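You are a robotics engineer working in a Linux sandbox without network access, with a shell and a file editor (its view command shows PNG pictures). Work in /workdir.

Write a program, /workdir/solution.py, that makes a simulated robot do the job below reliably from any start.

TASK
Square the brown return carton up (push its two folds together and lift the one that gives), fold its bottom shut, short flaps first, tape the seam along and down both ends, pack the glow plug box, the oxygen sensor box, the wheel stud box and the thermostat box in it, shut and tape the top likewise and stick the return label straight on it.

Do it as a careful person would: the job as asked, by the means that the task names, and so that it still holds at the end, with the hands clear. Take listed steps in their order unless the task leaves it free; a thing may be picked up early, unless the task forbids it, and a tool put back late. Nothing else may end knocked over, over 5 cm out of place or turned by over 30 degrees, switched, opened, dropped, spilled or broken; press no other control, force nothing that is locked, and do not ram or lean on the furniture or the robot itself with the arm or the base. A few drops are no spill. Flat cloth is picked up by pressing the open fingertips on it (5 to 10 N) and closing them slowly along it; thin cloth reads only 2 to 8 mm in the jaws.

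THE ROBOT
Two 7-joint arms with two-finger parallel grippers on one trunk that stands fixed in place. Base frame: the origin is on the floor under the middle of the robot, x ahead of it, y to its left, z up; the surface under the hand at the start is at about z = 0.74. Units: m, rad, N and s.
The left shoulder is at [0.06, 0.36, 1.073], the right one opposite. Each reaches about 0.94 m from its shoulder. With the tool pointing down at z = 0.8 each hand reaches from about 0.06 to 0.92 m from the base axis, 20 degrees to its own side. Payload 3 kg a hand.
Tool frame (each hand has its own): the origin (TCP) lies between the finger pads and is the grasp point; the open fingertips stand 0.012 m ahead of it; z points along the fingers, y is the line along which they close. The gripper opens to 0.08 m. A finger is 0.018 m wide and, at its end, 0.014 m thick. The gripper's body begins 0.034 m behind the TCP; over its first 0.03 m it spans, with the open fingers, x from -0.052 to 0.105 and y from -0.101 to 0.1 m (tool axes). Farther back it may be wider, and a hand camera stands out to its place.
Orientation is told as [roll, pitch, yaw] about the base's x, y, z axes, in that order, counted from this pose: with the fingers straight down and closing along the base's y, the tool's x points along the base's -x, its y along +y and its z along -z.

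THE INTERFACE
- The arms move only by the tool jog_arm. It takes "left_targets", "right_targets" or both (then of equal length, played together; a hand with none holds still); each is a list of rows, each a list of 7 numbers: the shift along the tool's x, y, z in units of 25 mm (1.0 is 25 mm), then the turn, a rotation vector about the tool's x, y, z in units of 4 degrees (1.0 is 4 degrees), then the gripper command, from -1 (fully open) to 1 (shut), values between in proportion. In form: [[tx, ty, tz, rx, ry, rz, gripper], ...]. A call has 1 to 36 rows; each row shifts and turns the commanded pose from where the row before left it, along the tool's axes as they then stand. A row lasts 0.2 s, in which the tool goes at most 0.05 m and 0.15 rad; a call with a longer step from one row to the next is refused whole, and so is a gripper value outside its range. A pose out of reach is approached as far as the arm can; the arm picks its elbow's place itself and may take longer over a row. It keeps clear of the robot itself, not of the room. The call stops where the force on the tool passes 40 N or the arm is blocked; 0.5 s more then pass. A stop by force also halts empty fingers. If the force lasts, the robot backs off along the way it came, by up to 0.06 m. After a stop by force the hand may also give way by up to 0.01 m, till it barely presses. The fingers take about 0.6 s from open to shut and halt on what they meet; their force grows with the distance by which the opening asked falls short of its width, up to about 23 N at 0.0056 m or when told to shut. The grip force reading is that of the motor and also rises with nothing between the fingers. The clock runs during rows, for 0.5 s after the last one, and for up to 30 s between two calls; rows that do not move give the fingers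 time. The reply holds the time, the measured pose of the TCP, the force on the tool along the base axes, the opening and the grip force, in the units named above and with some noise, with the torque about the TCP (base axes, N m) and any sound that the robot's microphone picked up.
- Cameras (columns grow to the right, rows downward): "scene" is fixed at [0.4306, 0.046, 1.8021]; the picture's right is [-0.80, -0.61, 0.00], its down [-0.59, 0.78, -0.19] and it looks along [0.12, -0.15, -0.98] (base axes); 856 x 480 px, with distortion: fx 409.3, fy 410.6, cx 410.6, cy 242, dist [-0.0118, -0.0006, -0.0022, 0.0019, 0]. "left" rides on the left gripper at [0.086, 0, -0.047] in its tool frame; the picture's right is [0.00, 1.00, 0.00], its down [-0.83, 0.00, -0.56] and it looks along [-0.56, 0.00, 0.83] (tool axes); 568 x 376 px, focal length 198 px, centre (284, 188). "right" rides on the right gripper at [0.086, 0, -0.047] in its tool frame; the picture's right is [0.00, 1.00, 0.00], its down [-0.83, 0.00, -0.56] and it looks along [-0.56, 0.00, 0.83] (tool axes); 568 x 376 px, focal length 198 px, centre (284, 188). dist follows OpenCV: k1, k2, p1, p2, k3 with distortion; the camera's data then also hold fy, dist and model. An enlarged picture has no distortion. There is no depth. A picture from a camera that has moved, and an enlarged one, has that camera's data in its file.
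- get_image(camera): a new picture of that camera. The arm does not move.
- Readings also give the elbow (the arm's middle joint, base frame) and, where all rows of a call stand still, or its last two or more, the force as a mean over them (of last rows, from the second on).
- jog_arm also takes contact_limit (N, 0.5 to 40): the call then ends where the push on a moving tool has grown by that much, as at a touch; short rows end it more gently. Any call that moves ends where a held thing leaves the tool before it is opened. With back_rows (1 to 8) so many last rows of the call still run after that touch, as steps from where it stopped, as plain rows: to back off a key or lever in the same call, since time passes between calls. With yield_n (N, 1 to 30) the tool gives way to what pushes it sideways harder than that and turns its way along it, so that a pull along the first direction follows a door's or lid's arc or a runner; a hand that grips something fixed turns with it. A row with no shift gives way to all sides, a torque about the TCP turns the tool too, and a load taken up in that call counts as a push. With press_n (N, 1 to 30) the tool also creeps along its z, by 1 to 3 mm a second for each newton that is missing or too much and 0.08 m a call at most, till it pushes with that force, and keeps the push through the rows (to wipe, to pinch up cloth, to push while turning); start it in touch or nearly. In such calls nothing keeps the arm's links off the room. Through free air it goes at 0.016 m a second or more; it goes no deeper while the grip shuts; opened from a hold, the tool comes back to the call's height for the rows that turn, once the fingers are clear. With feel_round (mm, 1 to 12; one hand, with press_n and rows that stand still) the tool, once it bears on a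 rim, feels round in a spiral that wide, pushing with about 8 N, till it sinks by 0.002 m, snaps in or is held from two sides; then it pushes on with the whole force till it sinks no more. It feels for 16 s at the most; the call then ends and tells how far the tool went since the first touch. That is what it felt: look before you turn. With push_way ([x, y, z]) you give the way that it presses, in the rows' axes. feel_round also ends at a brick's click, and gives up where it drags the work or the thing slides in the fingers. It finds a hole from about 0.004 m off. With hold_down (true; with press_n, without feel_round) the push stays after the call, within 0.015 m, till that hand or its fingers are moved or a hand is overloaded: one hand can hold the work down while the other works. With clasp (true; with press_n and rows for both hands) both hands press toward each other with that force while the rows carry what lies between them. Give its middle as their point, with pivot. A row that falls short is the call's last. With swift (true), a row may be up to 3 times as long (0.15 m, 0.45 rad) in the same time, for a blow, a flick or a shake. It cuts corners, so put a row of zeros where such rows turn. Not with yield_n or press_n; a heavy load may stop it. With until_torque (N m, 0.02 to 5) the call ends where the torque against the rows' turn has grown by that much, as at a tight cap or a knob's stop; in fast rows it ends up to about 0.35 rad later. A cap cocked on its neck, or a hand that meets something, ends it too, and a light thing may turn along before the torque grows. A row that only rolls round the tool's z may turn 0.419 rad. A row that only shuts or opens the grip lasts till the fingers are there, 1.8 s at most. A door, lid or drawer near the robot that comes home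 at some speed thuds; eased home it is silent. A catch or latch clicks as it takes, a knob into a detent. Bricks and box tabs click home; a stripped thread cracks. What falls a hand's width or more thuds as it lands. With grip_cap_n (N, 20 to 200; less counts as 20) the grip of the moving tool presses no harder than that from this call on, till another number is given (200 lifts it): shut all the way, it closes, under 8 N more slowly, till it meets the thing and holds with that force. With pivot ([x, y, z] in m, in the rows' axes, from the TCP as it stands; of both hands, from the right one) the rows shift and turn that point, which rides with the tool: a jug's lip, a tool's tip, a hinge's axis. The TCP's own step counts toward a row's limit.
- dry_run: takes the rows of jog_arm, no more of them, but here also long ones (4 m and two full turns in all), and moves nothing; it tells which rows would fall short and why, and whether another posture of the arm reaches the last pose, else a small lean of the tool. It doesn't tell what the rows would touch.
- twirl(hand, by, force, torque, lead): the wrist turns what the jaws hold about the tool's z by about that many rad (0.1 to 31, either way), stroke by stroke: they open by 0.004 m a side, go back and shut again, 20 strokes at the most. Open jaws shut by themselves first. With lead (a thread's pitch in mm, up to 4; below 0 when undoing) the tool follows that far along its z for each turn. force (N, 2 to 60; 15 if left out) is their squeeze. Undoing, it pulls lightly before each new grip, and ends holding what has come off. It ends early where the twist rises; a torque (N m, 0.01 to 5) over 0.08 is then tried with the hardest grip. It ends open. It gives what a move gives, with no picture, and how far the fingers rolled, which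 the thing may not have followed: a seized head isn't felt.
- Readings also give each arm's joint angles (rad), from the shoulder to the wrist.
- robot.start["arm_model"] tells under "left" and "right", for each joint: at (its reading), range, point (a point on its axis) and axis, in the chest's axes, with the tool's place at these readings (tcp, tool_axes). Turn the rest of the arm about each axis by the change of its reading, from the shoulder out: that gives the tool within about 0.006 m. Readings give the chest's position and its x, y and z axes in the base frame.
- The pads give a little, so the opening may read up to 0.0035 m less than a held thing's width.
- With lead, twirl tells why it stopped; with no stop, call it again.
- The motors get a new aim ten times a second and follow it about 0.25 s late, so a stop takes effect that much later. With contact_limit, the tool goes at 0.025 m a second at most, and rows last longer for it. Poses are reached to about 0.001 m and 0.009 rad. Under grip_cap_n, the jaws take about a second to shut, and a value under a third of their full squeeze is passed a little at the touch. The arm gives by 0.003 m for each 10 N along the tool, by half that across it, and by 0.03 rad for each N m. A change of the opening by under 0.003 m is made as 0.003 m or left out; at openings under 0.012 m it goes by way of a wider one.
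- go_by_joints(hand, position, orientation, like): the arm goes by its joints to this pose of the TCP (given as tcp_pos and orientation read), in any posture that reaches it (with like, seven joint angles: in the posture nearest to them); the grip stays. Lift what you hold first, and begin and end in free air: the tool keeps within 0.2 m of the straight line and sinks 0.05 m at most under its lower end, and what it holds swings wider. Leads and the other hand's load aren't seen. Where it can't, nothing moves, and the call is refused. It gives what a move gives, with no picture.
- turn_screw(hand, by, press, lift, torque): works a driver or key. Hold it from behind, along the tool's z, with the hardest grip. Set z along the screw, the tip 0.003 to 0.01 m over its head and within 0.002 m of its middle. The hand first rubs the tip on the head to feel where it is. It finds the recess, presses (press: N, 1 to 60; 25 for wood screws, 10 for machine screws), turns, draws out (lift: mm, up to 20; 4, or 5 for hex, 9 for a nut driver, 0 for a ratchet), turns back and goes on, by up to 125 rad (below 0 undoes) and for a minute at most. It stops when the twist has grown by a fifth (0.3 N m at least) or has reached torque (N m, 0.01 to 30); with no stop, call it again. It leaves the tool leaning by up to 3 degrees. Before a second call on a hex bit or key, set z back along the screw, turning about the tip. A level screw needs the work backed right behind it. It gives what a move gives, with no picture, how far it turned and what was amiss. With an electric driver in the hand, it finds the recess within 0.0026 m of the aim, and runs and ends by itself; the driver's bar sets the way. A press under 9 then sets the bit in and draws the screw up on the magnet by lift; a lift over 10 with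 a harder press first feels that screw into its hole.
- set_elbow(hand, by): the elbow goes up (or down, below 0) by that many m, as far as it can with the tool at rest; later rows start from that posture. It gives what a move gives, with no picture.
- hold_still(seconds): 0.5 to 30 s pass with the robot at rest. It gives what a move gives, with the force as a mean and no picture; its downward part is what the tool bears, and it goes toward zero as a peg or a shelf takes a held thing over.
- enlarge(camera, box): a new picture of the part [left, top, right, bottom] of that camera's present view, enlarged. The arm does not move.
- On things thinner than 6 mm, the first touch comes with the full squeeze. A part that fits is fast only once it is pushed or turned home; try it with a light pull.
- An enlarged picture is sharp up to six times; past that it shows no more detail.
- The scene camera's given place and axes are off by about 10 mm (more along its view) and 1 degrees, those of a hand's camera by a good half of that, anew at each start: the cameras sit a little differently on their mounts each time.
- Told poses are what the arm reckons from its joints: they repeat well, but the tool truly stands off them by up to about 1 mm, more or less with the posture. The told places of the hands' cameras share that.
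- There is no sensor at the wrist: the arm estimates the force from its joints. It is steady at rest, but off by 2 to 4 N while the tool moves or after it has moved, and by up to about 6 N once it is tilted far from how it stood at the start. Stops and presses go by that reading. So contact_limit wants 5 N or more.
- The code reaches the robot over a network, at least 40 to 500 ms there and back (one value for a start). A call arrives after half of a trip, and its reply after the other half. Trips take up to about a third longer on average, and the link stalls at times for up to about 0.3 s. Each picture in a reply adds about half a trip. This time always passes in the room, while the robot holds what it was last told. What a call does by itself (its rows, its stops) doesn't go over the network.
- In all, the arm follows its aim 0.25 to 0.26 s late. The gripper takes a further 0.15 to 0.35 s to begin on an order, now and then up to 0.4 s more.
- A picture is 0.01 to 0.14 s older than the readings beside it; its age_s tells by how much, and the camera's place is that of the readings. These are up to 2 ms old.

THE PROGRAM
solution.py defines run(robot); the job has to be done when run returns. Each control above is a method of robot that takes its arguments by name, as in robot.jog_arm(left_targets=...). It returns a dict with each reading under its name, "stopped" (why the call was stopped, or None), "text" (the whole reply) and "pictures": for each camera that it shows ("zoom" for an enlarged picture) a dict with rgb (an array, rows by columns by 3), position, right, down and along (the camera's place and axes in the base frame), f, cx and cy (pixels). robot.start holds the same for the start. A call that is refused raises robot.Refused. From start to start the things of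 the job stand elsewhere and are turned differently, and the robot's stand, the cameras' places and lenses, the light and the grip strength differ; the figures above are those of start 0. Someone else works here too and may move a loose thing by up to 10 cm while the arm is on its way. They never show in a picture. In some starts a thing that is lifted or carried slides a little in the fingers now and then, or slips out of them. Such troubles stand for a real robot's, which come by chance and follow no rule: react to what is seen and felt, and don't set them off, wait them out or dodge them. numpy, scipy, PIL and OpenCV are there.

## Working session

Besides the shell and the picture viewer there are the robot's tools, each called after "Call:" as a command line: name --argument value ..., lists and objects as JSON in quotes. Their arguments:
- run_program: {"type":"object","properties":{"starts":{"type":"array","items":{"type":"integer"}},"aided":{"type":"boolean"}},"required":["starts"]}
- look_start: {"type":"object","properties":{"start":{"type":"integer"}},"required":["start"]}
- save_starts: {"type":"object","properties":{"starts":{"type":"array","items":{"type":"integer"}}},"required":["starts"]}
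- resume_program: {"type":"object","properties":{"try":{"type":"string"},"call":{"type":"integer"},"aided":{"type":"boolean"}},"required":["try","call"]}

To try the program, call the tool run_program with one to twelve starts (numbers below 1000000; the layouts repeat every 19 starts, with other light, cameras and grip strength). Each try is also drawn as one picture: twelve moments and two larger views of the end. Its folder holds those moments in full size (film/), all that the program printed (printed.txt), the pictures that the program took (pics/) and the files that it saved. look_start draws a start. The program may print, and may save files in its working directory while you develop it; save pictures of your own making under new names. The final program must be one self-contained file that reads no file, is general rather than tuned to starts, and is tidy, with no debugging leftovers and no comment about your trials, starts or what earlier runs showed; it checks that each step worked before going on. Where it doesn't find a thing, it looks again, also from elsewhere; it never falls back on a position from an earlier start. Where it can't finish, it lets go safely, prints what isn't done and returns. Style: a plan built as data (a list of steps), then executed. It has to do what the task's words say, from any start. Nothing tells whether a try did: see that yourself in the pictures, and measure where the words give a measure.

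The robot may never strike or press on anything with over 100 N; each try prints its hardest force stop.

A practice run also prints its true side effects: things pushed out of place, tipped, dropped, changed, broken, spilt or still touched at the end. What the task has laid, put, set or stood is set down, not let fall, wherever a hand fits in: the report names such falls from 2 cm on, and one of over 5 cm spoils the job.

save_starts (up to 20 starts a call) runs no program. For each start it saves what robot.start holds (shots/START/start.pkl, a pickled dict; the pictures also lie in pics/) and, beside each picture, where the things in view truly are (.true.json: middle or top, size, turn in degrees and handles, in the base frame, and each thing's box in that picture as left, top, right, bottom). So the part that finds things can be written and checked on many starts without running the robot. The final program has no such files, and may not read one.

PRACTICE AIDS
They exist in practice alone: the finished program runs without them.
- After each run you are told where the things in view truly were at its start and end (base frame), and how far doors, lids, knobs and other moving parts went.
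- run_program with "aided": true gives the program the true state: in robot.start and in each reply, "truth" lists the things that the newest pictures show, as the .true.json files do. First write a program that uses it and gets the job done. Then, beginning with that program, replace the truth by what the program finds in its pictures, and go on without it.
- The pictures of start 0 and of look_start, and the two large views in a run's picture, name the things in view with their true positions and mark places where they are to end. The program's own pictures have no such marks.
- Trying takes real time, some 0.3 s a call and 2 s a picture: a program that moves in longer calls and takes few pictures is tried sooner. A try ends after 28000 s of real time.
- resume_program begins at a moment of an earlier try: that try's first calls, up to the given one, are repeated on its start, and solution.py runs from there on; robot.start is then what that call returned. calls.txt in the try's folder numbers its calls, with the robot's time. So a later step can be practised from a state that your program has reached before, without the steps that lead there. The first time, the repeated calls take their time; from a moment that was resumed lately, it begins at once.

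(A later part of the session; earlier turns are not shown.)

```bash
cd /workdir; ls dev; wc -l dev/*.py; cat dev/base0.py
```

```text
L
M
base0.py
e1.py
e10.py
e11.py
e2.py
e3.py
e3b.py
e4.py
e5.py
e6.py
e7.py
e8.py
e9.py
fold.py
gun.py
kin.py
layouts.py
mont.py
ortho.py
sq.py
tum.py
  125 dev/base0.py
   18 dev/e1.py
   48 dev/e10.py
   13 dev/e11.py
   35 dev/e2.py
   18 dev/e3.py
   11 dev/e3b.py
   26 dev/e4.py
   16 dev/e5.py
   18 dev/e6.py
   22 dev/e7.py
   33 dev/e8.py
   18 dev/e9.py
   29 dev/fold.py
   34 dev/gun.py
   45 dev/kin.py
   21 dev/layouts.py
   17 dev/mont.py
   24 dev/ortho.py
   30 dev/sq.py
   40 dev/tum.py
  641 total
import numpy as np, cv2, pickle
from scipy.spatial.transform import Rotation as Rot, Slerp
R0 = np.diag([-1.0, 1.0, -1.0])
def rot_of(rpy): return Rot.from_euler('xyz', rpy).as_matrix() @ R0
def rpy_of(R): return Rot.from_matrix(R @ R0.T).as_euler('xyz')
def Rz(a): return Rot.from_euler('z', a).as_matrix()
def Ry(a): return Rot.from_euler('y', a).as_matrix()
def Rx(a): return Rot.from_euler('x', a).as_matrix()
D = np.pi/180
def log(*a):
    with open('log.txt', 'a') as f: print(*a, file=f)
def frame(z, y):
    z = np.array(z, float); z /= np.linalg.norm(z)
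    y = np.array(y, float); y = y - z*(y@z); y /= np.linalg.norm(y)
    return np.column_stack([np.cross(y, z), y, z])
class Bot:
    def __init__(s, robot):
        s.r = robot; s.last = robot.start; s.grip = {'left': -1, 'right': -1}; s.n = 0; s.cmd = {}
        if 'left_tcp_pos' not in s.last: s.last = robot.hold_still(seconds=0.5); s.n = 1
        for h in s.grip:
            g = s.last[h+'_finger_gap']; s.grip[h] = 1 if s.last[h+'_gripper_force']>5 else (-1 if g > 0.078 else 1 - g/0.04)
            s.cmd[h] = s.pose(h)
    def pose(s, h): return np.array(s.last[h+'_tcp_pos']), rot_of(s.last[h+'_orientation'])
    def force(s, h): return np.array(s.last[h+'_wrist_force'])
    def rows(s, h, way, n):
        p, R = s.cmd[h]; out = []
        for k, w in enumerate(way):
            q = p if w[0] is None else np.array(w[0], float); Q = R if w[1] is None else w[1]
            if len(w) > 2 and w[2] is not None: s.grip[h] = w[2]
            rv = Rot.from_matrix(R.T @ Q).as_rotvec()
            m = n[k]
            d = (q-p)/m; dR = Rot.from_rotvec(rv/m).as_matrix()
            for i in range(m):
                out.append([*(R.T@d/0.025), *(rv/m/(4*D)), s.grip[h]]); R = R@dR
            p = q
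        s.cmd[h] = (p, R)
        return [[float(v) for v in r] for r in out]
    def counts(s, h, way, step, turn):
        p, R = s.cmd[h]; out = []
        for w in way:
            q = p if w[0] is None else np.array(w[0], float); Q = R if w[1] is None else w[1]
            rv = Rot.from_matrix(R.T @ Q).as_rotvec()
            out.append(max(1, int(np.ceil(max(np.linalg.norm(q-p)/step, np.linalg.norm(rv)/turn))))); p, R = q, Q
        return out
    def go(s, left=None, right=None, step=0.035, turn=0.12, quiet=False, tag='', **kw):
        ways = {h: (w if isinstance(w, list) else [w]) for h, w in (('left', left), ('right', right)) if w is not None}
        cs = [s.counts(h, w, step, turn) for h, w in ways.items()]
        n = [max(c) for c in zip(*cs)]
        rows = {h: s.rows(h, w, n) for h, w in ways.items()}
        N = sum(n); short = False
        for i in range(0, N, 36):
            s.last = s.r.jog_arm(**{h+'_targets': r[i:i+36] for h, r in rows.items()}, **kw); s.n += 1
            short = short or 'out of reach' in s.last['text']
            if s.last['stopped'] or short: break
        if not quiet: s.say(ways, tag)
        if s.last['stopped'] or short or 'press_n' in kw or 'yield_n' in kw:
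            for h in ways: s.cmd[h] = s.pose(h)
        return s.last
    def call(s, name, **kw):
        s.last = getattr(s.r, name)(**kw); s.n += 1
        if name == 'go_by_joints': s.cmd[kw['hand']] = s.pose(kw['hand'])
        s.say([kw['hand']] if 'hand' in kw else ('left', 'right'), name)
        return s.last
    def say(s, hands=('left', 'right'), tag=''):
        L = s.last
        for h in hands:
            p, R = s.pose(h); e = (p-s.cmd[h][0])*1000; a = Rot.from_matrix(R@s.cmd[h][1].T).as_rotvec()/D
            log(f"#{s.n} {tag} {h[0]} e={np.round(e,1).tolist()} a={np.linalg.norm(a):.1f} F={L[h+'_wrist_force']} gap={L[h+'_finger_gap']} @@ t={L['t']:.1f} p={L[h+'_tcp_pos']} o={np.round(np.array(L[h+'_orientation'])/D,1).tolist()} T={L[h+'_ft_torque']} gf={L[h+'_gripper_force']} q={np.round(L[h+'_joint angles'],2).tolist()}".replace(', ', ','))
        extra = [l for l in L['text'].split('\n') if not l.startswith(('t:', 'left_', 'right_', 'chest', 'stops so', 'left joints allow', 'right joints allow'))]
        if extra: log('   !', ' | '.join(extra))
    def pic(s, cam, name=None, box=None):
        o = s.r.get_image(camera=cam) if box is None else s.r.enlarge(camera=cam, box=[int(b) for b in box]); s.n += 1
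        p = o['pictures'][cam if box is None else 'zoom']
        if name:
            cv2.imwrite(f'{name}.png', p['rgb'][:, :, ::-1])
            pickle.dump((p, o.get('truth')), open(f'{name}.pkl', 'wb'))
        s.reply = o
        return p
def project(p, X):
    d = np.array(X, float) - p['position']
    x, y, z = d@p['right'], d@p['down'], d@p['along']
    return np.stack([p['cx'] + p['f']*x/z, p['cy'] + p.get('fy', p['f'])*y/z], -1)
CAM_P = np.array([0.086, 0, -0.047]); CAM_A = np.array([-0.5644, 0, 0.8255])
def view_pose(target, look, dist, ydir):
    C = frame(look, ydir); Ct = frame(CAM_A, [0, 1, 0])
    R = C @ Ct.T
    return np.array(target) - C[:, 2]*dist - R@CAM_P, R
def zoom_at(b, cam, name, X, size):
    p = b.robot_pics[cam] if cam == 'scene' and hasattr(b, 'robot_pics') else b.pic(cam)
    if cam == 'scene': b.robot_pics = {'scene': p}
    u, v = project(p, X); half = p['f']*size/2/((np.array(X)-p['position'])@p['along'])
    H, W = p['rgb'].shape[:2]; k = W/H
    return b.pic(cam, name, [max(0, u-half*k), max(0, v-half), min(W, u+half*k), min(H, v+half)])
def state(b, name=None, at=None, size=0.5, cam='scene', gun=False):
    if at is not None: zoom_at(b, cam, name, at, size)
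    else: b.pic(cam, name)
    s = []
    for t in b.reply.get('truth', []):
        n = t['name']
        if n == 'brown return carton': s.append(f"root={t['centre']} yaw={t['yaw']} tilt={t['tilt']}")
        elif 'now' in t: s.append(''.join(w[0] for w in n.split()[3:])+'=%g' % t['now'])
        elif 'gun' in n and gun: s.append(f"zgun={t['centre']} {t['yaw']} {t['tilt']} h={t.get('handles')}")
    log(f'#{b.n}   S', name, ' '.join(sorted(s)).replace(', ', ','))
    return {t['name']: t for t in b.reply.get('truth', [])}
class Fr:
    def __init__(s, o, a): s.o = np.array([o[0], o[1], 0.74]); s.a = a; s.R = Rz(a)
    def p(s, x, y, z): return s.o + s.R @ np.array([x, y, z])
    def r(s, roll=0, pitch=0, yaw=0): return s.R @ rot_of(np.array([roll, pitch, yaw])*D)
    def tip(s, x, y, z, R, g=None): return (s.p(x, y, z) - R[:, 2]*0.012, R, g)
def things(o): return {t['name']: t for t in o['truth']}
PROFILE = np.array([(0.009, 0.012), (-0.009, 0.012), (0.0105, -0.034), (-0.0105, -0.034), (0.02, -0.036), (-0.02, -0.036), (-0.056, -0.046), (-0.056, -0.085), (0.098, -0.049), (0.111, -0.071), (0.072, -0.062), (0.045, -0.11), (-0.045, -0.11)])

SHOULDER = {'left': np.array([0.06, 0.36, 1.073]), 'right': np.array([0.06, -0.36, 1.073])}
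def reach(h, w):
    d = w[0] - w[1][:, 2]*0.207 - SHOULDER[h]; a = d@w[1][:, 2]; r = np.sqrt(max(0, d@d - a*a))
    return 0.719 - np.hypot(a, r-0.088)
def heard(b): return ','.join(l[6:].strip() for l in b.last['text'].split('\n') if l.startswith('heard:'))
def dry(b, **ways):
    keep = dict(b.cmd), dict(b.grip)
    rows = {h+'_targets': b.rows(h, w, [1]*len(w)) for h, w in ways.items()}
    b.cmd, b.grip = keep
    try: t = b.r.dry_run(**rows)['text']
    except Exception as e: t = 'REFUSED ' + str(e)
    b.n += 1
    return ' | '.join(l for l in t.split('\n') if not l.startswith(('t:', 'left_', 'right_', 'chest')))
```

```bash
cd /workdir/dev; cat sq.py tum.py fold.py gun.py
```

```text
def square_up(b, F, shift=0.10):
    b.go(left=F.tip(0, 0.16, 0.2, F.r(0,0,-90), 1), right=F.tip(0, -0.32, 0.2, F.r(0,0,90), 1), quiet=True)
    def edge(y, z, lean, sgn):
        R = F.r(0, -lean, 90*sgn)
        return (F.p(0, y, z) - R[:, 2]*0.012 + R[:, 0]*0.009, R, 1)
    b.go(left=edge(0.13, 0.03, 10, -1), right=edge(-0.30, 0.03, 0, 1), quiet=True)
    b.go(left=edge(0.128, 0.0045, 10, -1), right=edge(-0.298, 0.002, 0, 1), step=0.01)
    sh = lambda th: -shift*np.clip((th-20)/60, 0, 1)
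    def L(th, pre):
        ll = 10; zl = 0.018*np.sin(ll*D)+0.0015
        by = 0.040*np.cos(ll*D)-0.058*np.sin(ll*D); bz = zl+0.058*np.cos(ll*D)+0.040*np.sin(ll*D)
        over = max(0, by + 0.004/np.sin(th*D) - (bz-0.004)/np.tan(th*D)) if th > 30 else 0
        return edge(0.121+over-pre+sh(th), zl, ll, -1)
    def R(th, pre=0, low=0.008):
        t = th*D
        return edge(-0.122-0.17*np.cos(t)-0.002*np.sin(t)+pre+sh(th), 0.004+0.17*np.sin(t)-low, np.interp(th, [70, 95], [0, 10]), 1)
    def H(th, press=0):
        t = th*D; lam = min(th-105, 20)*D
        rise = min(0.058*np.cos(lam)-0.022*np.sin(lam), 0.058*np.cos(lam)-0.043*np.sin(lam))
        z = 0.008+0.17*np.sin(t) - rise - press
        return edge(-0.12-0.004/np.sin(t)-(z-0.004)/np.tan(t)-shift, z, -lam/D, 1)
    for seq in (((2, 0.015), (3, 0.015), (4, 0.015), (6, 0.012), (8, 0.009), (12, 0.006), (16, 0.004), (22, 0.003), (30, 0.002)), ((40, 0.001), (50, 0.000), (60, 0.000), (70, 0), (80, 0, 0.008), (88, 0, 0.01), (95, 0, 0.012))):
        b.go(left=[L(*s[:2]) for s in seq], right=[R(*s) for s in seq], step=0.004 if seq[0][0] < 5 else 0.01, tag=str(seq[-1][0]))
    state(b)
    for pr in (-0.03, -0.015, -0.008, -0.004, -0.001, 0.002, 0.005):
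        b.go(right=H(95, pr), step=0.004, tag=f'hook{pr}'); state(b)
        if b.force('right')[2] > 8: break
    b.press = pr
    b.go(left=edge(0.20-shift, 0.03, 10, -1), step=0.01, quiet=True); b.go(left=edge(0.35, 0.2, 0, -1), quiet=True)
    return H
def overbend(b, F, H):
    b.go(right=[H(t, b.press) for t in (105, 115, 125, 135)], step=0.012, tag='135')
    b.go(right=[H(t, b.press-0.003) for t in (125, 115, 105, 95)]+[H(90, -0.012), F.tip(0, -0.28, 0.14, F.r(0,-15,90)), F.tip(0, -0.34, 0.2, F.r(0,0,90))], step=0.015)
def stand_up(b, C0, K, skew=10, hand='left'):
    """C0: frame under the lying tube's middle; K: frame under the standing one."""
    sg = 1 if hand == 'left' else -1
    Rt = Rx(skew*D)@rot_of([0, -65*D, 0])
    g = np.array([-0.119, sg*0.122, 0]) + Rx(skew*D)@[0, 0, 0.02]
    def at(phi, o, a, lift=0.0):
        R = Rz(a)@Ry(phi*D); c = np.array(o) + [0, 0, 0.137*np.sin(phi*D)+0.088*np.cos(phi*D)+lift]
        return (c + R@g, R@Rt)
    p, R = at(0, C0.o, C0.a)
    back = C0.R@[-0.05, 0, 0.0]
    b.go(**{hand: [(p+back+[0, 0, 0.14], R@Ry(35*D), -0.2), (p+back*0.8, R)]})
    b.go(**{hand: (p, R)}, step=0.015)
    b.go(**{hand: (p, R, 1)}, tag='shut'); state(b)
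    a1 = K.a + 90*D
    b.go(**{hand: [at(ph, C0.o+(K.o-C0.o)*ph/90, C0.a) for ph in (10, 20, 30, 45)]}, step=0.015, turn=0.08, tag='45')
    b.go(**{hand: [at(ph, C0.o+(K.o-C0.o)*ph/90, C0.a) for ph in (60, 70, 80, 90)]}, step=0.015, turn=0.08, tag='90')
    b.go(**{hand: [at(90, K.o, a, 0.002) for a in np.linspace(C0.a, a1, 5)[1:]]+[at(90, K.o, a1)]}, step=0.015, turn=0.08, tag='yaw'); state(b)
    p, R = at(90, K.o, a1)
    b.go(**{hand: [(p, R, 0), (p, R, 0), (p, R, 0), (p-R[:, 2]*0.03+[-0.02, 0, 0.02], R)]}, step=0.02)
UP = np.array([0, 0, 1.0])
def flap_pose(K, out, a, r, lean, z0, ydir, mu=0, along=0.0):
    """Open hand astride the wall; its inner finger touches the flap's outside."""
    out = np.array(out, float); long = abs(out[1]) > 0.5
    h = out*(0.087 if long else 0.122) + UP*(z0 if long else z0-0.0035) + np.array([along, 0, 0])
    u = UP*np.cos(a*D) - out*np.sin(a*D); n = out*np.cos(a*D) + UP*np.sin(a*D)
    yo = out*np.cos(lean*D) - UP*np.sin(lean*D)
    R = frame(-UP*np.cos(lean*D) - out*np.sin(lean*D), yo*np.sign(out@ydir))@Ry(-mu*D)
    tip = h + u*r + n*(0.002 + 0.007*abs(n@yo) + 0.009*abs(n@R[:, 0]))
    return (K.p(*(tip + yo*0.047 - R[:, 2]*0.012)), K.R@R, -1)
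def hold_pose(K, z, along=-0.06, mu=25):
    R = frame(-UP, [0, 1, 0])@Ry(-mu*D)
    return (K.p(*(np.array([along, 0, z+0.009*np.sin(mu*D)]) - R[:, 2]*0.012)), K.R@R, -1)
def up_of(w, dz): return (w[0]+[0, 0, dz], w[1], w[2])
def true_K(S):
    c = np.mean([S[f'brown return carton{n}']['centre'] for n in ('', ' back wall')], 0)
    a = (S['brown return carton']['yaw']+90) % 180 - 90
    return Fr(c, a*D)
def short_ways(K, z0, As):
    r = lambda a: np.interp(a, [0, 90], [0.055, 0.042])
    return dict(left=[flap_pose(K, [-1, 0, 0], a, r(a), 30, z0, [-1, 0, 0]) for a in As], right=[flap_pose(K, [1, 0, 0], a, r(a), 30, z0, [-1, 0, 0]) for a in As])
def long_ways(K, z0, As):
    r = lambda a: np.interp(a, [0, 75], [0.055, 0.04])
    return dict(left=[flap_pose(K, [0, 1, 0], a, r(a), 30, z0, [0, 1, 0], 25, -0.06) for a in As], right=[flap_pose(K, [0, -1, 0], a, r(a), 30, z0, [0, 1, 0], 0, -0.06) for a in As])
def raised(ways, dz): return {h: [up_of(w, dz) for w in v] for h, v in ways.items()}
def fold(b, K, z0):
    at = K.p(0, 0, z0)
    b.go(**raised(short_ways(K, z0, [-25]), 0.12), quiet=True)
    b.go(**short_ways(K, z0, [-25]), step=0.03)
    b.go(**short_ways(K, z0, [-10, 5, 20, 40, 60, 75, 90]), step=0.01, tag='90'); state(b, 's90', at, 0.6)
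    b.go(**short_ways(K, z0, [102, 114]), step=0.008, tag='114'); state(b, 's114', at, 0.6)
    b.go(**short_ways(K, z0, [100, 85, 70]), step=0.008, tag='back')
    b.go(**raised(short_ways(K, z0, [70]), 0.14), quiet=True)
    K = true_K(state(b, 's1', at, 0.6))
    b.go(**raised(long_ways(K, z0, [-25]), 0.12), quiet=True)
    b.go(**long_ways(K, z0, [-25]), step=0.03)
    b.go(**long_ways(K, z0, [-10, 5, 20, 40, 60, 78]), step=0.01, tag='78'); state(b, 'l78', at, 0.6)
    b.go(**long_ways(K, z0, [60, 45]), step=0.01, tag='back')
    b.go(**raised(long_ways(K, z0, [45]), 0.07), quiet=True)
    b.go(right=([0.5, -0.55, 1.1], rot_of([0, 0, 0])), quiet=True)
    K = true_K(state(b, 'l1', at, 0.6))
    log('RESUME', b.n)
    b.go(left=hold_pose(K, z0+0.08), quiet=True)
    for dz in (0.02, 0.008, 0.003, 0.0, -0.003):
        b.go(left=hold_pose(K, z0+dz), step=0.01, tag=f'hold{dz}'); state(b)
        if b.force('left')[2] > 18: break
    return K
ROLLER = np.array([0.1415, -0.0505, 0.0]); GRIP = np.array([-0.050, -0.017, -0.002])
GRASP = rot_of([0, -20*D, 0])
def gun_axes(d, psi):
    d = np.array(d, float); up = np.array([0, 0, 1.0]); c, s = np.cos(psi*D), np.sin(psi*D)
    gx = -(c*up + s*d); gy = -c*d + s*up
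    return np.column_stack([gx, gy, np.cross(gx, gy)])
def gun_pose(roller, d, psi):
    G = gun_axes(d, psi)
    return (np.array(roller) + G@(GRIP-ROLLER), G@GRASP, 1)
def gun_log(b, name=None, at=None, size=0.4, cam='scene'):
    S = state(b, name, at, size, cam)
    g = S.get('red tape gun')
    if g:
        p, R = b.pose('right')
        log('      gun in tool: centre', np.round(R.T@(np.array(g['centre'])-p)*1000).tolist(), 'handle', np.round(R.T@(np.array(g['handles'][0])-p)*1000).tolist(), 'foot', g['foot_top_z'])
    for n, t in S.items():
        if 'tape' in n and 'gun' not in n and 'roll' not in n: log('      ', t)
    return S
def take_gun(b, g):
    G = Rz(g['yaw']*D); p = np.array(g['centre']) + G@GRIP; R = G@GRASP
    b.go(right=[(p+[0, 0, 0.2], R, -0.3), (p+[0, 0, 0.04], R)], quiet=True)
    b.go(right=(p, R), step=0.012)
    b.go(right=(p, R, 1), tag='shut')
    b.gun_home = (p, R)
    b.go(right=(p+[0, 0, 0.03], R), step=0.008, tag='lift')
def gstep(b, K, x, z, psi=0, y=0.0, tag='', step=0.008, **kw):
    b.go(right=gun_pose(K.p(x, y, z), -K.R[:, 0], psi), step=step, turn=0.06, quiet=True, **kw)
    L = b.last; p, R = b.pose('right')
    F = K.R.T@(b.force('right')-getattr(b, 'F0', 0)); T = K.R.T@(np.array(L['right_ft_torque'])-getattr(b, 'T0', 0))
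    e = K.R.T@(p-b.cmd['right'][0])*1000; a = K.R.T@Rot.from_matrix(R@b.cmd['right'][1].T).as_rotvec()/D
    extra = [l for l in L['text'].split('\n') if l.startswith(('heard', 'stopped')) or 'reach' in l]
    log(f"#{b.n} {tag} x={x*1000:.0f} z={z*1000:.0f} psi={psi} F={np.round(F,1).tolist()} Ty={T[1]:.2f} e={np.round(e,1).tolist()} ay={a[1]:.1f} gap={L['right_finger_gap']} {extra or ''}".replace(', ', ','))
    return F
def tare(b): b.F0 = b.force('right'); b.T0 = np.array(b.last['right_ft_torque'])
```

```bash
cd /workdir/dev; for f in e5.py e7.py e8.py e9.py e10.py e11.py kin.py L M; do echo "== $f"; cat $f; done; ls ../runs | tail -30; cat ../shots/0/pics/*scene*.true.json | head -c 5000
```

```text
== e5.py
def run(robot):
    b = Bot(robot)
    T = things(robot.start)
    c = T['brown return carton']
    F = Fr(c['centre'], (c['yaw']+90)*D)
    H = square_up(b, F)
    overbend(b, F, H)
    b.go(right=([0.48, -0.55, 1.05], rot_of([0, 0, 0])), left=([0.5, 0.15, 1.1], rot_of([0, 0, 0])), quiet=True)
    S = state(b)
    c = S['brown return carton']; F = Fr(c['centre'], (c['yaw']+90)*D); skew = 90-S['brown return carton left wall']['now']
    C0 = Fr(F.p(0, -0.085*np.sin(skew*D), 0), F.a); K = Fr([0.595, -0.23], -48*D)
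    stand_up(b, C0, K, skew, 'right')
    b.go(right=([0.6, -0.5, 1.14], rot_of([0, 0, 0])), quiet=True)
    K = true_K(state(b, 'up', K.p(0, 0, 0.1), 0.6)); log('K', K.o, K.a/D, 'RESUME', b.n)
    fold(b, K, 0.1865)
    state(b, 'held', K.p(0, 0, 0.15), 0.5); state(b, 'heldl', cam='left')
== e7.py
def run(robot):
    b = Bot(robot)
    K = Fr([0.610, -0.222], -60*D); z0 = 0.1865; at = K.p(0, 0, z0)
    b.go(left=up_of((*b.cmd['left'], -1), 0.14), right=up_of((*b.cmd['right'], -1), 0.14), quiet=True)
    K = true_K(state(b, 's1', at, 0.6)); log('K', K.o, K.a/D)
    b.go(**raised(long_ways(K, z0, [-25]), 0.12), quiet=True)
    b.go(**long_ways(K, z0, [-25]), step=0.03)
    b.go(**long_ways(K, z0, [-10, 5, 20, 40, 60, 78]), step=0.01, tag='78'); state(b, 'l78', at, 0.6)
    b.go(**long_ways(K, z0, [85, 90]), step=0.01, tag='90'); state(b, 'l90', at, 0.6)
    log('RESUME', b.n)
    b.go(**long_ways(K, z0, [60, 45]), step=0.01, tag='back')
    b.go(**raised(long_ways(K, z0, [45]), 0.07), quiet=True)
    b.go(right=([0.5, -0.55, 1.1], rot_of([0, 0, 0])), quiet=True)
    K = true_K(state(b, 'l1', at, 0.6))
    log('RESUME', b.n)
    b.go(left=hold_pose(K, z0+0.08), quiet=True)
    for dz in (0.02, 0.008, 0.003, 0.0, -0.003):
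        b.go(left=hold_pose(K, z0+dz), step=0.01, tag=f'hold{dz}'); state(b)
        if b.force('left')[2] > 18: break
    S = state(b, 'held', K.p(0, 0, 0.15), 0.5); state(b, 'heldl', cam='left')
    S = state(b, 'all')
    for t in S.values(): log(t)
== e8.py
GUN12 = {'centre': [0.75, -0.6, 0.769], 'yaw': 29.0}
def run(robot):
    b = Bot(robot)
    K = Fr([0.609, -0.220], -60*D); z0 = 0.1865; at = K.p(0.03, 0, z0)
    b.cmd['left'] = hold_pose(K, z0-0.003)[:2]
    b.go(left=hold_pose(K, z0-0.007), step=0.004, tag='hold'); state(b)
    g = GUN12
    for k in range(4):
        take_gun(b, g)
        p, R = b.gun_home
        gun_log(b, f'g{k}', p, 0.5)
        b.go(right=(p+[0, 0, 0.30], R), step=0.025)
        if b.last['right_finger_gap'] > 0.01: break
        b.go(right=(p+[0, 0, 0.15], R, -1))
        g = gun_log(b, f'h{k}', cam='right').get('red tape gun', g); log(g)
        b.cmd['left'] = b.pose('left'); b.go(left=hold_pose(K, z0-0.007), step=0.004, tag='hold'); state(b)
    d = -K.R[:, 0]
    G = lambda x, z, psi=0: gun_pose(K.p(x, 0, z), d, psi)
    b.go(right=G(0.22, 0.20), turn=0.1, tag='use'); gun_log(b, 'a1', at, 0.6)
    b.go(right=G(0.16, z0-0.05), step=0.02, tag='near')
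    log('RESUME', b.n)
    for x in (0.142, 0.138, 0.136, 0.134, 0.132, 0.130):
        b.go(right=G(x, z0-0.05), step=0.003, tag=f'x{x}')
        if b.force('right')@K.R[:, 0] > 5: break
    gun_log(b, 'a2', at, 0.4)
    b.go(right=G(x, z0+0.002), step=0.008, tag='upwall'); gun_log(b, 'a3', at, 0.4)
    rr = x-0.124
    b.go(right=[G(0.124+rr*np.cos(t*D), z0+0.002+rr*np.sin(t*D)) for t in (30, 60, 90)], step=0.005, tag='corner')
    z = z0+0.002+rr
    b.go(right=G(0.08, z), step=0.008, tag='top'); gun_log(b, 'a4', at, 0.4)
    b.go(right=G(0.03, z), step=0.008, tag='top'); gun_log(b, 'a5', at, 0.4)
    log('RESUME', b.n)
    b.go(right=G(0.03, z+0.03), step=0.008, tag='lift'); gun_log(b, 'a6', at, 0.4)
== e9.py
def run(robot):
    b = Bot(robot); b.grip['left'] = -1
    K = Fr([0.609, -0.220], -60*D); z0 = 0.1865; at = K.p(0.05, 0, z0); top = z0+0.002+0.012
    gstep(b, K, 0.16, top+0.03, step=0.02); gstep(b, K, 0.105, top+0.03, step=0.02); gstep(b, K, 0.105, top+0.008); tare(b)
    for dz in (0.003, 0, -0.002, -0.004, -0.006):
        if gstep(b, K, 0.105, top+dz, step=0.003)[2] > 7: break
    gun_log(b, 'a1', at, 0.3)
    for x in (0.10, 0.09, 0.08, 0.07, 0.06, 0.05, 0.04, 0.03):
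        gstep(b, K, x, top+dz, step=0.005)
    gun_log(b, 'a2', at, 0.3)
    for up in (0.002, 0.01, 0.02, 0.04, 0.07):
        gstep(b, K, 0.03, top+up, step=0.005)
    gun_log(b, 'a3', at, 0.3)
    for x in (0.08, 0.14, 0.22):
        gstep(b, K, x, top+up, step=0.015); gun_log(b, f'x{x}', at, 0.4)
    b.cmd['left'] = b.pose('left')
    b.go(left=hold_pose(K, z0+0.03), step=0.01); gun_log(b, 'a4', at, 0.4)
    b.go(left=view_pose(K.p(0.08, 0, z0), K.R@[0.3, -0.8, -0.6], 0.25, K.R@[1, 0, 0])); gun_log(b, 'a5', cam='left')
== e10.py
def run(robot):
    b = Bot(robot); b.grip['left'] = -1
    K = Fr([0.608, -0.220], -60*D); z0 = 0.1865; at = K.p(0.0, 0, z0); top = 0.1985
    b.go(left=[(b.cmd['left'][0]+[0, 0, 0.08], None), ([0.45, 0.35, 1.1], rot_of([0, 0, 0]))], quiet=True)
    gstep(b, K, 0.005, top+0.03, 10, step=0.02); gstep(b, K, 0.005, top+0.004, 10); tare(b)
    log('threshold')
    for dz in (0.002, 0.001, 0, -0.0005, -0.001, -0.0015, -0.002, -0.003):
        gstep(b, K, 0.005, top+dz, 10, step=0.003)
        if 'rip' in heard(b): break
    log('cut')
    gstep(b, K, -0.005, top+0.012, 10)
    for x, z, psi in ((-0.005, 0.02, -10), (-0.005, 0.03, -30), (-0.02, 0.03, -40), (-0.035, 0.035, -50), (-0.05, 0.04, -55), (-0.07, 0.04, -55), (-0.1, 0.04, -55), (-0.13, 0.04, -55)):
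        gstep(b, K, x, top+z, psi)
        if heard(b): break
    zoom_at(b, 'scene', 'a1', at, 0.4)
    log('offset')
    gstep(b, K, -0.04, top+0.04, 10, step=0.02)
    gstep(b, K, -0.04, top+0.004, 10, y=0.03); gstep(b, K, -0.04, top-0.003, 10, y=0.03, step=0.003)
    for y in (0.025, 0.02, 0.016, 0.012, 0.008):
        gstep(b, K, -0.04, top+0.002, 10, y=y); gstep(b, K, -0.04, top-0.003, 10, y=y, tag=f'y{y}', step=0.003)
        if 'rip' in heard(b): break
    log('lean')
    gstep(b, K, -0.08, top+0.04, 10); gstep(b, K, -0.09, top+0.04, 75)
    for psi in (75, 60, 45):
        gstep(b, K, -0.09, top+0.02, psi); gstep(b, K, -0.09, top+0.004, psi)
        for dz in (0, -0.002, -0.005, -0.008):
            gstep(b, K, -0.09, top+dz, psi, step=0.003)
            if 'rip' in heard(b): break
        else: continue
        break
    gstep(b, K, -0.09, top+0.04, psi); gstep(b, K, -0.09, top+0.04, 10)
    for z in (0.06, 0.08, 0.10, 0.12, 0.14):
        gstep(b, K, -0.08, top+z, 0)
        if heard(b): break
    gstep(b, K, 0.2, top+0.05, 0, step=0.03); zoom_at(b, 'scene', 'a2', at, 0.35)
    log('wall')
    b.go(left=[hold_pose(K, z0+0.15), hold_pose(K, z0+0.02)], quiet=True); b.go(left=hold_pose(K, z0-0.003), step=0.005, tag='hold')
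    for psi in (0, -30, -55):
        gstep(b, K, 0.15, z0-0.03, psi, step=0.02); tare(b)
        for x in (0.136, 0.133, 0.130, 0.127):
            gstep(b, K, x, z0-0.03, psi, step=0.003)
            if 'rip' in heard(b) or b.last['right_finger_gap'] > 0.0228: break
        if 'rip' in heard(b): break
        gstep(b, K, 0.15, z0-0.03, psi)
    for dz in (0.04, 0.05, 0.06, 0.07, 0.08, 0.09, 0.02, 0.01):
        gstep(b, K, x, z0-dz, psi, step=0.005)
    gstep(b, K, 0.16, z0-0.01, psi)
    state(b, 'a3', at, 0.35)
== e11.py
def tape_path(C, top):
    d = C.R[:, 1]; G = lambda y, z, psi: gun_pose(C.p(0, y, z), d, psi)
    return [G(-0.17, top+0.05, -30), G(-0.15, top-0.04, -55), G(-0.135, top, -55), G(-0.12, top+0.012, 10), G(0, top+0.012, 10), G(0.12, top+0.012, 10),
            G(0.14, top+0.01, 45), G(0.14, top, 72), G(0.135, top-0.045, 72), G(0.16, top+0.06, 45)]
def run(robot):
    b = Bot(robot)
    b.go(left=([0.3, 0.6, 1.2], rot_of([0, 0, 0])), right=([0.6, -0.55, 1.05], rot_of([0, -20*D, 15*D])))
    for a in (0, 12, 24):
      for xs in (0.52, 0.55, 0.58, 0.64):
        for ys in (-0.26, -0.2, -0.13):
            for top in (0.1885, 0.109):
                C = Fr([xs, ys], a*D)
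                log(a, xs, ys, top, dry(b, right=tape_path(C, top))[:260])
== kin.py
import numpy as np, pickle, sys
sys.path.insert(0,'/workdir/dev')
from base0 import *
S0=pickle.load(open('/workdir/shots/0/start.pkl','rb'))
M=S0['arm_model']
CH=np.array([0,0,1.0731])
def rod(a,t):
    K=np.array([[0,-a[2],a[1]],[a[2],0,-a[0]],[-a[1],a[0],0]])
    return np.eye(3)+np.sin(t)*K+(1-np.cos(t))*K@K
class Arm:
    def __init__(s,h):
        m=M[h]; s.at=np.array(m['at']); s.ax=np.array(m['axis']); s.ax/=np.linalg.norm(s.ax,axis=1)[:,None]
        s.pt=np.array(m['point'])+CH; s.rng=np.array(m['range']); s.tcp=np.array(m['tcp'])+CH; s.R=Rot.from_matrix(np.array(m['tool_axes']).T).as_matrix()
    def fk(s,q):
        R=np.eye(3); t=np.zeros(3); A=[];P=[]
        for i in range(7):
            a=R@s.ax[i]; p=R@s.pt[i]+t; A.append(a); P.append(p)
            Q=rod(a,q[i]-s.at[i]); R=Q@R; t=Q@(t-p)+p
        return R@s.tcp+t, R@s.R, np.array(A), np.array(P)
    def ik(s,p,R,q0,it=60,home=0.05):
        q=np.array(q0,float); mid=s.at
        for k in range(it):
            x,Q,A,P=s.fk(q)
            e=np.r_[p-x,0.3*Rot.from_matrix(R@Q.T).as_rotvec()]
            J=np.vstack([np.cross(A,x-P).T,0.3*A.T])
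            Ji=J.T@np.linalg.inv(J@J.T+1e-5*np.eye(6))
            lo=q-s.rng[:,0]; hi=s.rng[:,1]-q
            g=np.maximum(0,0.4-lo)-np.maximum(0,0.4-hi)+home*(mid-q)*np.array([1,1,1,0,0,0,0])
            dq=Ji@e+(np.eye(7)-Ji@J)@g*(0.5 if k<it-8 else 0)
            dq*=min(1,0.3/np.abs(dq).max()) if np.abs(dq).max()>0 else 1
            q=np.clip(q+dq,s.rng[:,0],s.rng[:,1])
        x,Q,A,P=s.fk(q)
        err=np.linalg.norm(p-x)+0.3*np.linalg.norm(Rot.from_matrix(R@Q.T).as_rotvec())
        return q,err,min((q-s.rng[:,0]).min(),(s.rng[:,1]-q).min()),P
    def path(s,poses,q0=None,n=6,show=True):
        q=s.at.copy() if q0 is None else np.array(q0); p0,R0_,_,_=s.fk(q); worst=0
        for w in poses:
            p,R=np.array(w[0],float),w[1]; rv=Rot.from_matrix(R0_.T@R).as_rotvec(); me=0
            for i in range(1,n+1):
                q,err,mar,P=s.ik(p0+(p-p0)*i/n,R0_@Rot.from_rotvec(rv*i/n).as_matrix(),q,it=14); me=max(me,err)
            worst=max(worst,me)
            if show: print(np.round(p,2),'q',np.round(q,2),'err %.3f margin %.2f'%(me,mar),'elbow',np.round(P[3],2),'wrist',np.round(P[4],2))
            p0,R0_=p,R
        return q,worst
ARM={h:Arm(h) for h in('left','right')}
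== L
#!/bin/bash
# show the newest run's log (short form); L -v for long
d=$(ls -d /workdir/runs/*/ | tail -1)
if [ "$1" = "-v" ]; then cat $d/log.txt; else sed 's/ @@.*//' $d/log.txt; fi
== M
#!/bin/bash
# montage of the newest run: M cols width names...
d=$(ls -d /workdir/runs/*/ | tail -1); c=$1; w=$2; shift 2; cd $d
fs=""; for n in "$@"; do fs="$fs $n.png"; done
/workdir/dev/mont.py /workdir/view/a.png $c $w $fs
002_start0
003_start0
004_start0
005_start12
006_start12
007_start12
008_start12
009_start12
010_start12
011_start12
012_start12
013_start12
014_start0
015_start0
016_start12
017_start12
018_start12
019_start12
020_start12
021_start12
022_start12
023_start12
024_start12
025_start12
026_start12
027_start12
028_start0
{"time_s": 0.0, "things": [{"name": "brown return carton", "centre": [0.6, -0.165, 0.742], "size": [0.24, 0.101, 0.004], "yaw": -90.0, "tilt": 0, "foot_top_z": [0.74, 0.743]}, {"name": "glow plug box", "centre": [0.655, 0.221, 0.754], "size": [0.1, 0.042, 0.028], "yaw": 79.0, "tilt": 0, "foot_top_z": [0.74, 0.768], "box": [274, 298, 316, 323]}, {"name": "brown return carton inside", "top": [0.555, -0.165, 0.828], "size": [0.228, 0.158], "yaw": -90.0}, {"name": "oxygen sensor box", "centre": [0.597, 0.029, 0.762], "size": [0.09, 0.05, 0.045], "yaw": 47.0, "tilt": 0, "foot_top_z": [0.74, 0.785], "box": [340, 258, 379, 285]}, {"name": "wheel stud box", "centre": [0.492, 0.152, 0.76], "size": [0.05, 0.06, 0.04], "yaw": 50.0, "tilt": 0, "foot_top_z": [0.74, 0.78], "box": [348, 322, 373, 344]}, {"name": "thermostat box", "centre": [0.486, 0.035, 0.765], "size": [0.056, 0.056, 0.05], "yaw": 131.0, "tilt": 0, "foot_top_z": [0.74, 0.79], "box": [380, 288, 404, 313]}, {"name": "return label", "centre": [0.705, 0.095, 0.815], "size": [0.076, 0.114, 0.0], "yaw":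 -90.0, "tilt": 0, "foot_top_z": [0.814, 0.816], "box": [279, 237, 334, 290]}, {"name": "brown return carton back wall", "centre": [0.6, -0.335, 0.752], "moves": "turns", "axis": [-1.0, 0.0, 0.0], "pivot": [0.6, -0.455, 0.75], "now": 178.0, "shut_open": [90.0, 0.0], "box": [402, 135, 480, 211]}, {"name": "brown return carton back bottom flap", "centre": [0.506, -0.335, 0.752], "handles": [[0.471, -0.374, 0.752]], "moves": "turns", "axis": [0.0, -1.0, 0.0], "pivot": [0.549, -0.335, 0.752], "now": 0.0, "shut_open": [90.0, 0.0], "box": [434, 152, 505, 230]}, {"name": "brown return carton back top flap", "centre": [0.694, -0.335, 0.752], "handles": [[0.729, -0.335, 0.752]], "moves": "turns", "axis": [0.0, 1.0, 0.0], "pivot": [0.651, -0.335, 0.752], "now": 0.0, "shut_open": [90.0, 0.0], "box": [378, 106, 455, 187]}, {"name": "brown return carton front bottom flap", "centre": [0.506, -0.165, 0.742], "handles": [[0.471, -0.126, 0.742]], "moves": "turns", "axis": [0.0, 1.0, 0.0], "pivot": [0.549, -0.165, 0.742], "now": 0.0, "shut_open": [90.0, 0.0], "box": [394, 211, 472, 281]}, {"name": "label feeder", "centre": [0.731, 0.095, 0.777], "size": [0.12, 0.118, 0.075], "yaw": -90.0, "tilt": 0, "foot_top_z": [0.74, 0.815], "box": [265, 224, 334, 290]}, {"name": "brown return carton left wall", "centre": [0.6, -0.13, 0.749], "moves": "turns", "axis": [-1.0, 0.0, 0.0], "pivot": [0.6, -0.215, 0.75], "now": 2.0, "shut_open": [90.0, 0.0], "box": [364, 189, 431, 261]}, {"name": "red tape gun", "centre": [0.613, -0.588, 0.769], "size": [0.307, 0.125, 0.058], "yaw": 5.0, "tilt": 0, "foot_top_z": [0.74, 0.798], "handles": [[0.522, -0.613, 0.769]], "box": [457, 44, 469, 85]}, {"name": "brown return carton left bottom flap", "centre": [0.51, -0.13, 0.749], "handles": [[0.475, -0.157, 0.75]], "moves":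 "turns", "axis": [0.0, -1.0, 0.03], "pivot": [0.553, -0.13, 0.749], "now": 0.0, "shut_open": [90.0, 0.0], "box": [393, 211, 456, 279]}, {"name": "brown return carton front top flap", "centre": [0.694, -0.165, 0.742], "handles": [[0.729, -0.165, 0.742]], "moves": "turns", "axis": [0.0, -1.0, 0.0], "pivot": [0.651, -0.165, 0.742], "now": 0.0, "shut_open": [90.0, 0.0], "box": [339, 170, 403, 237]}]}
```

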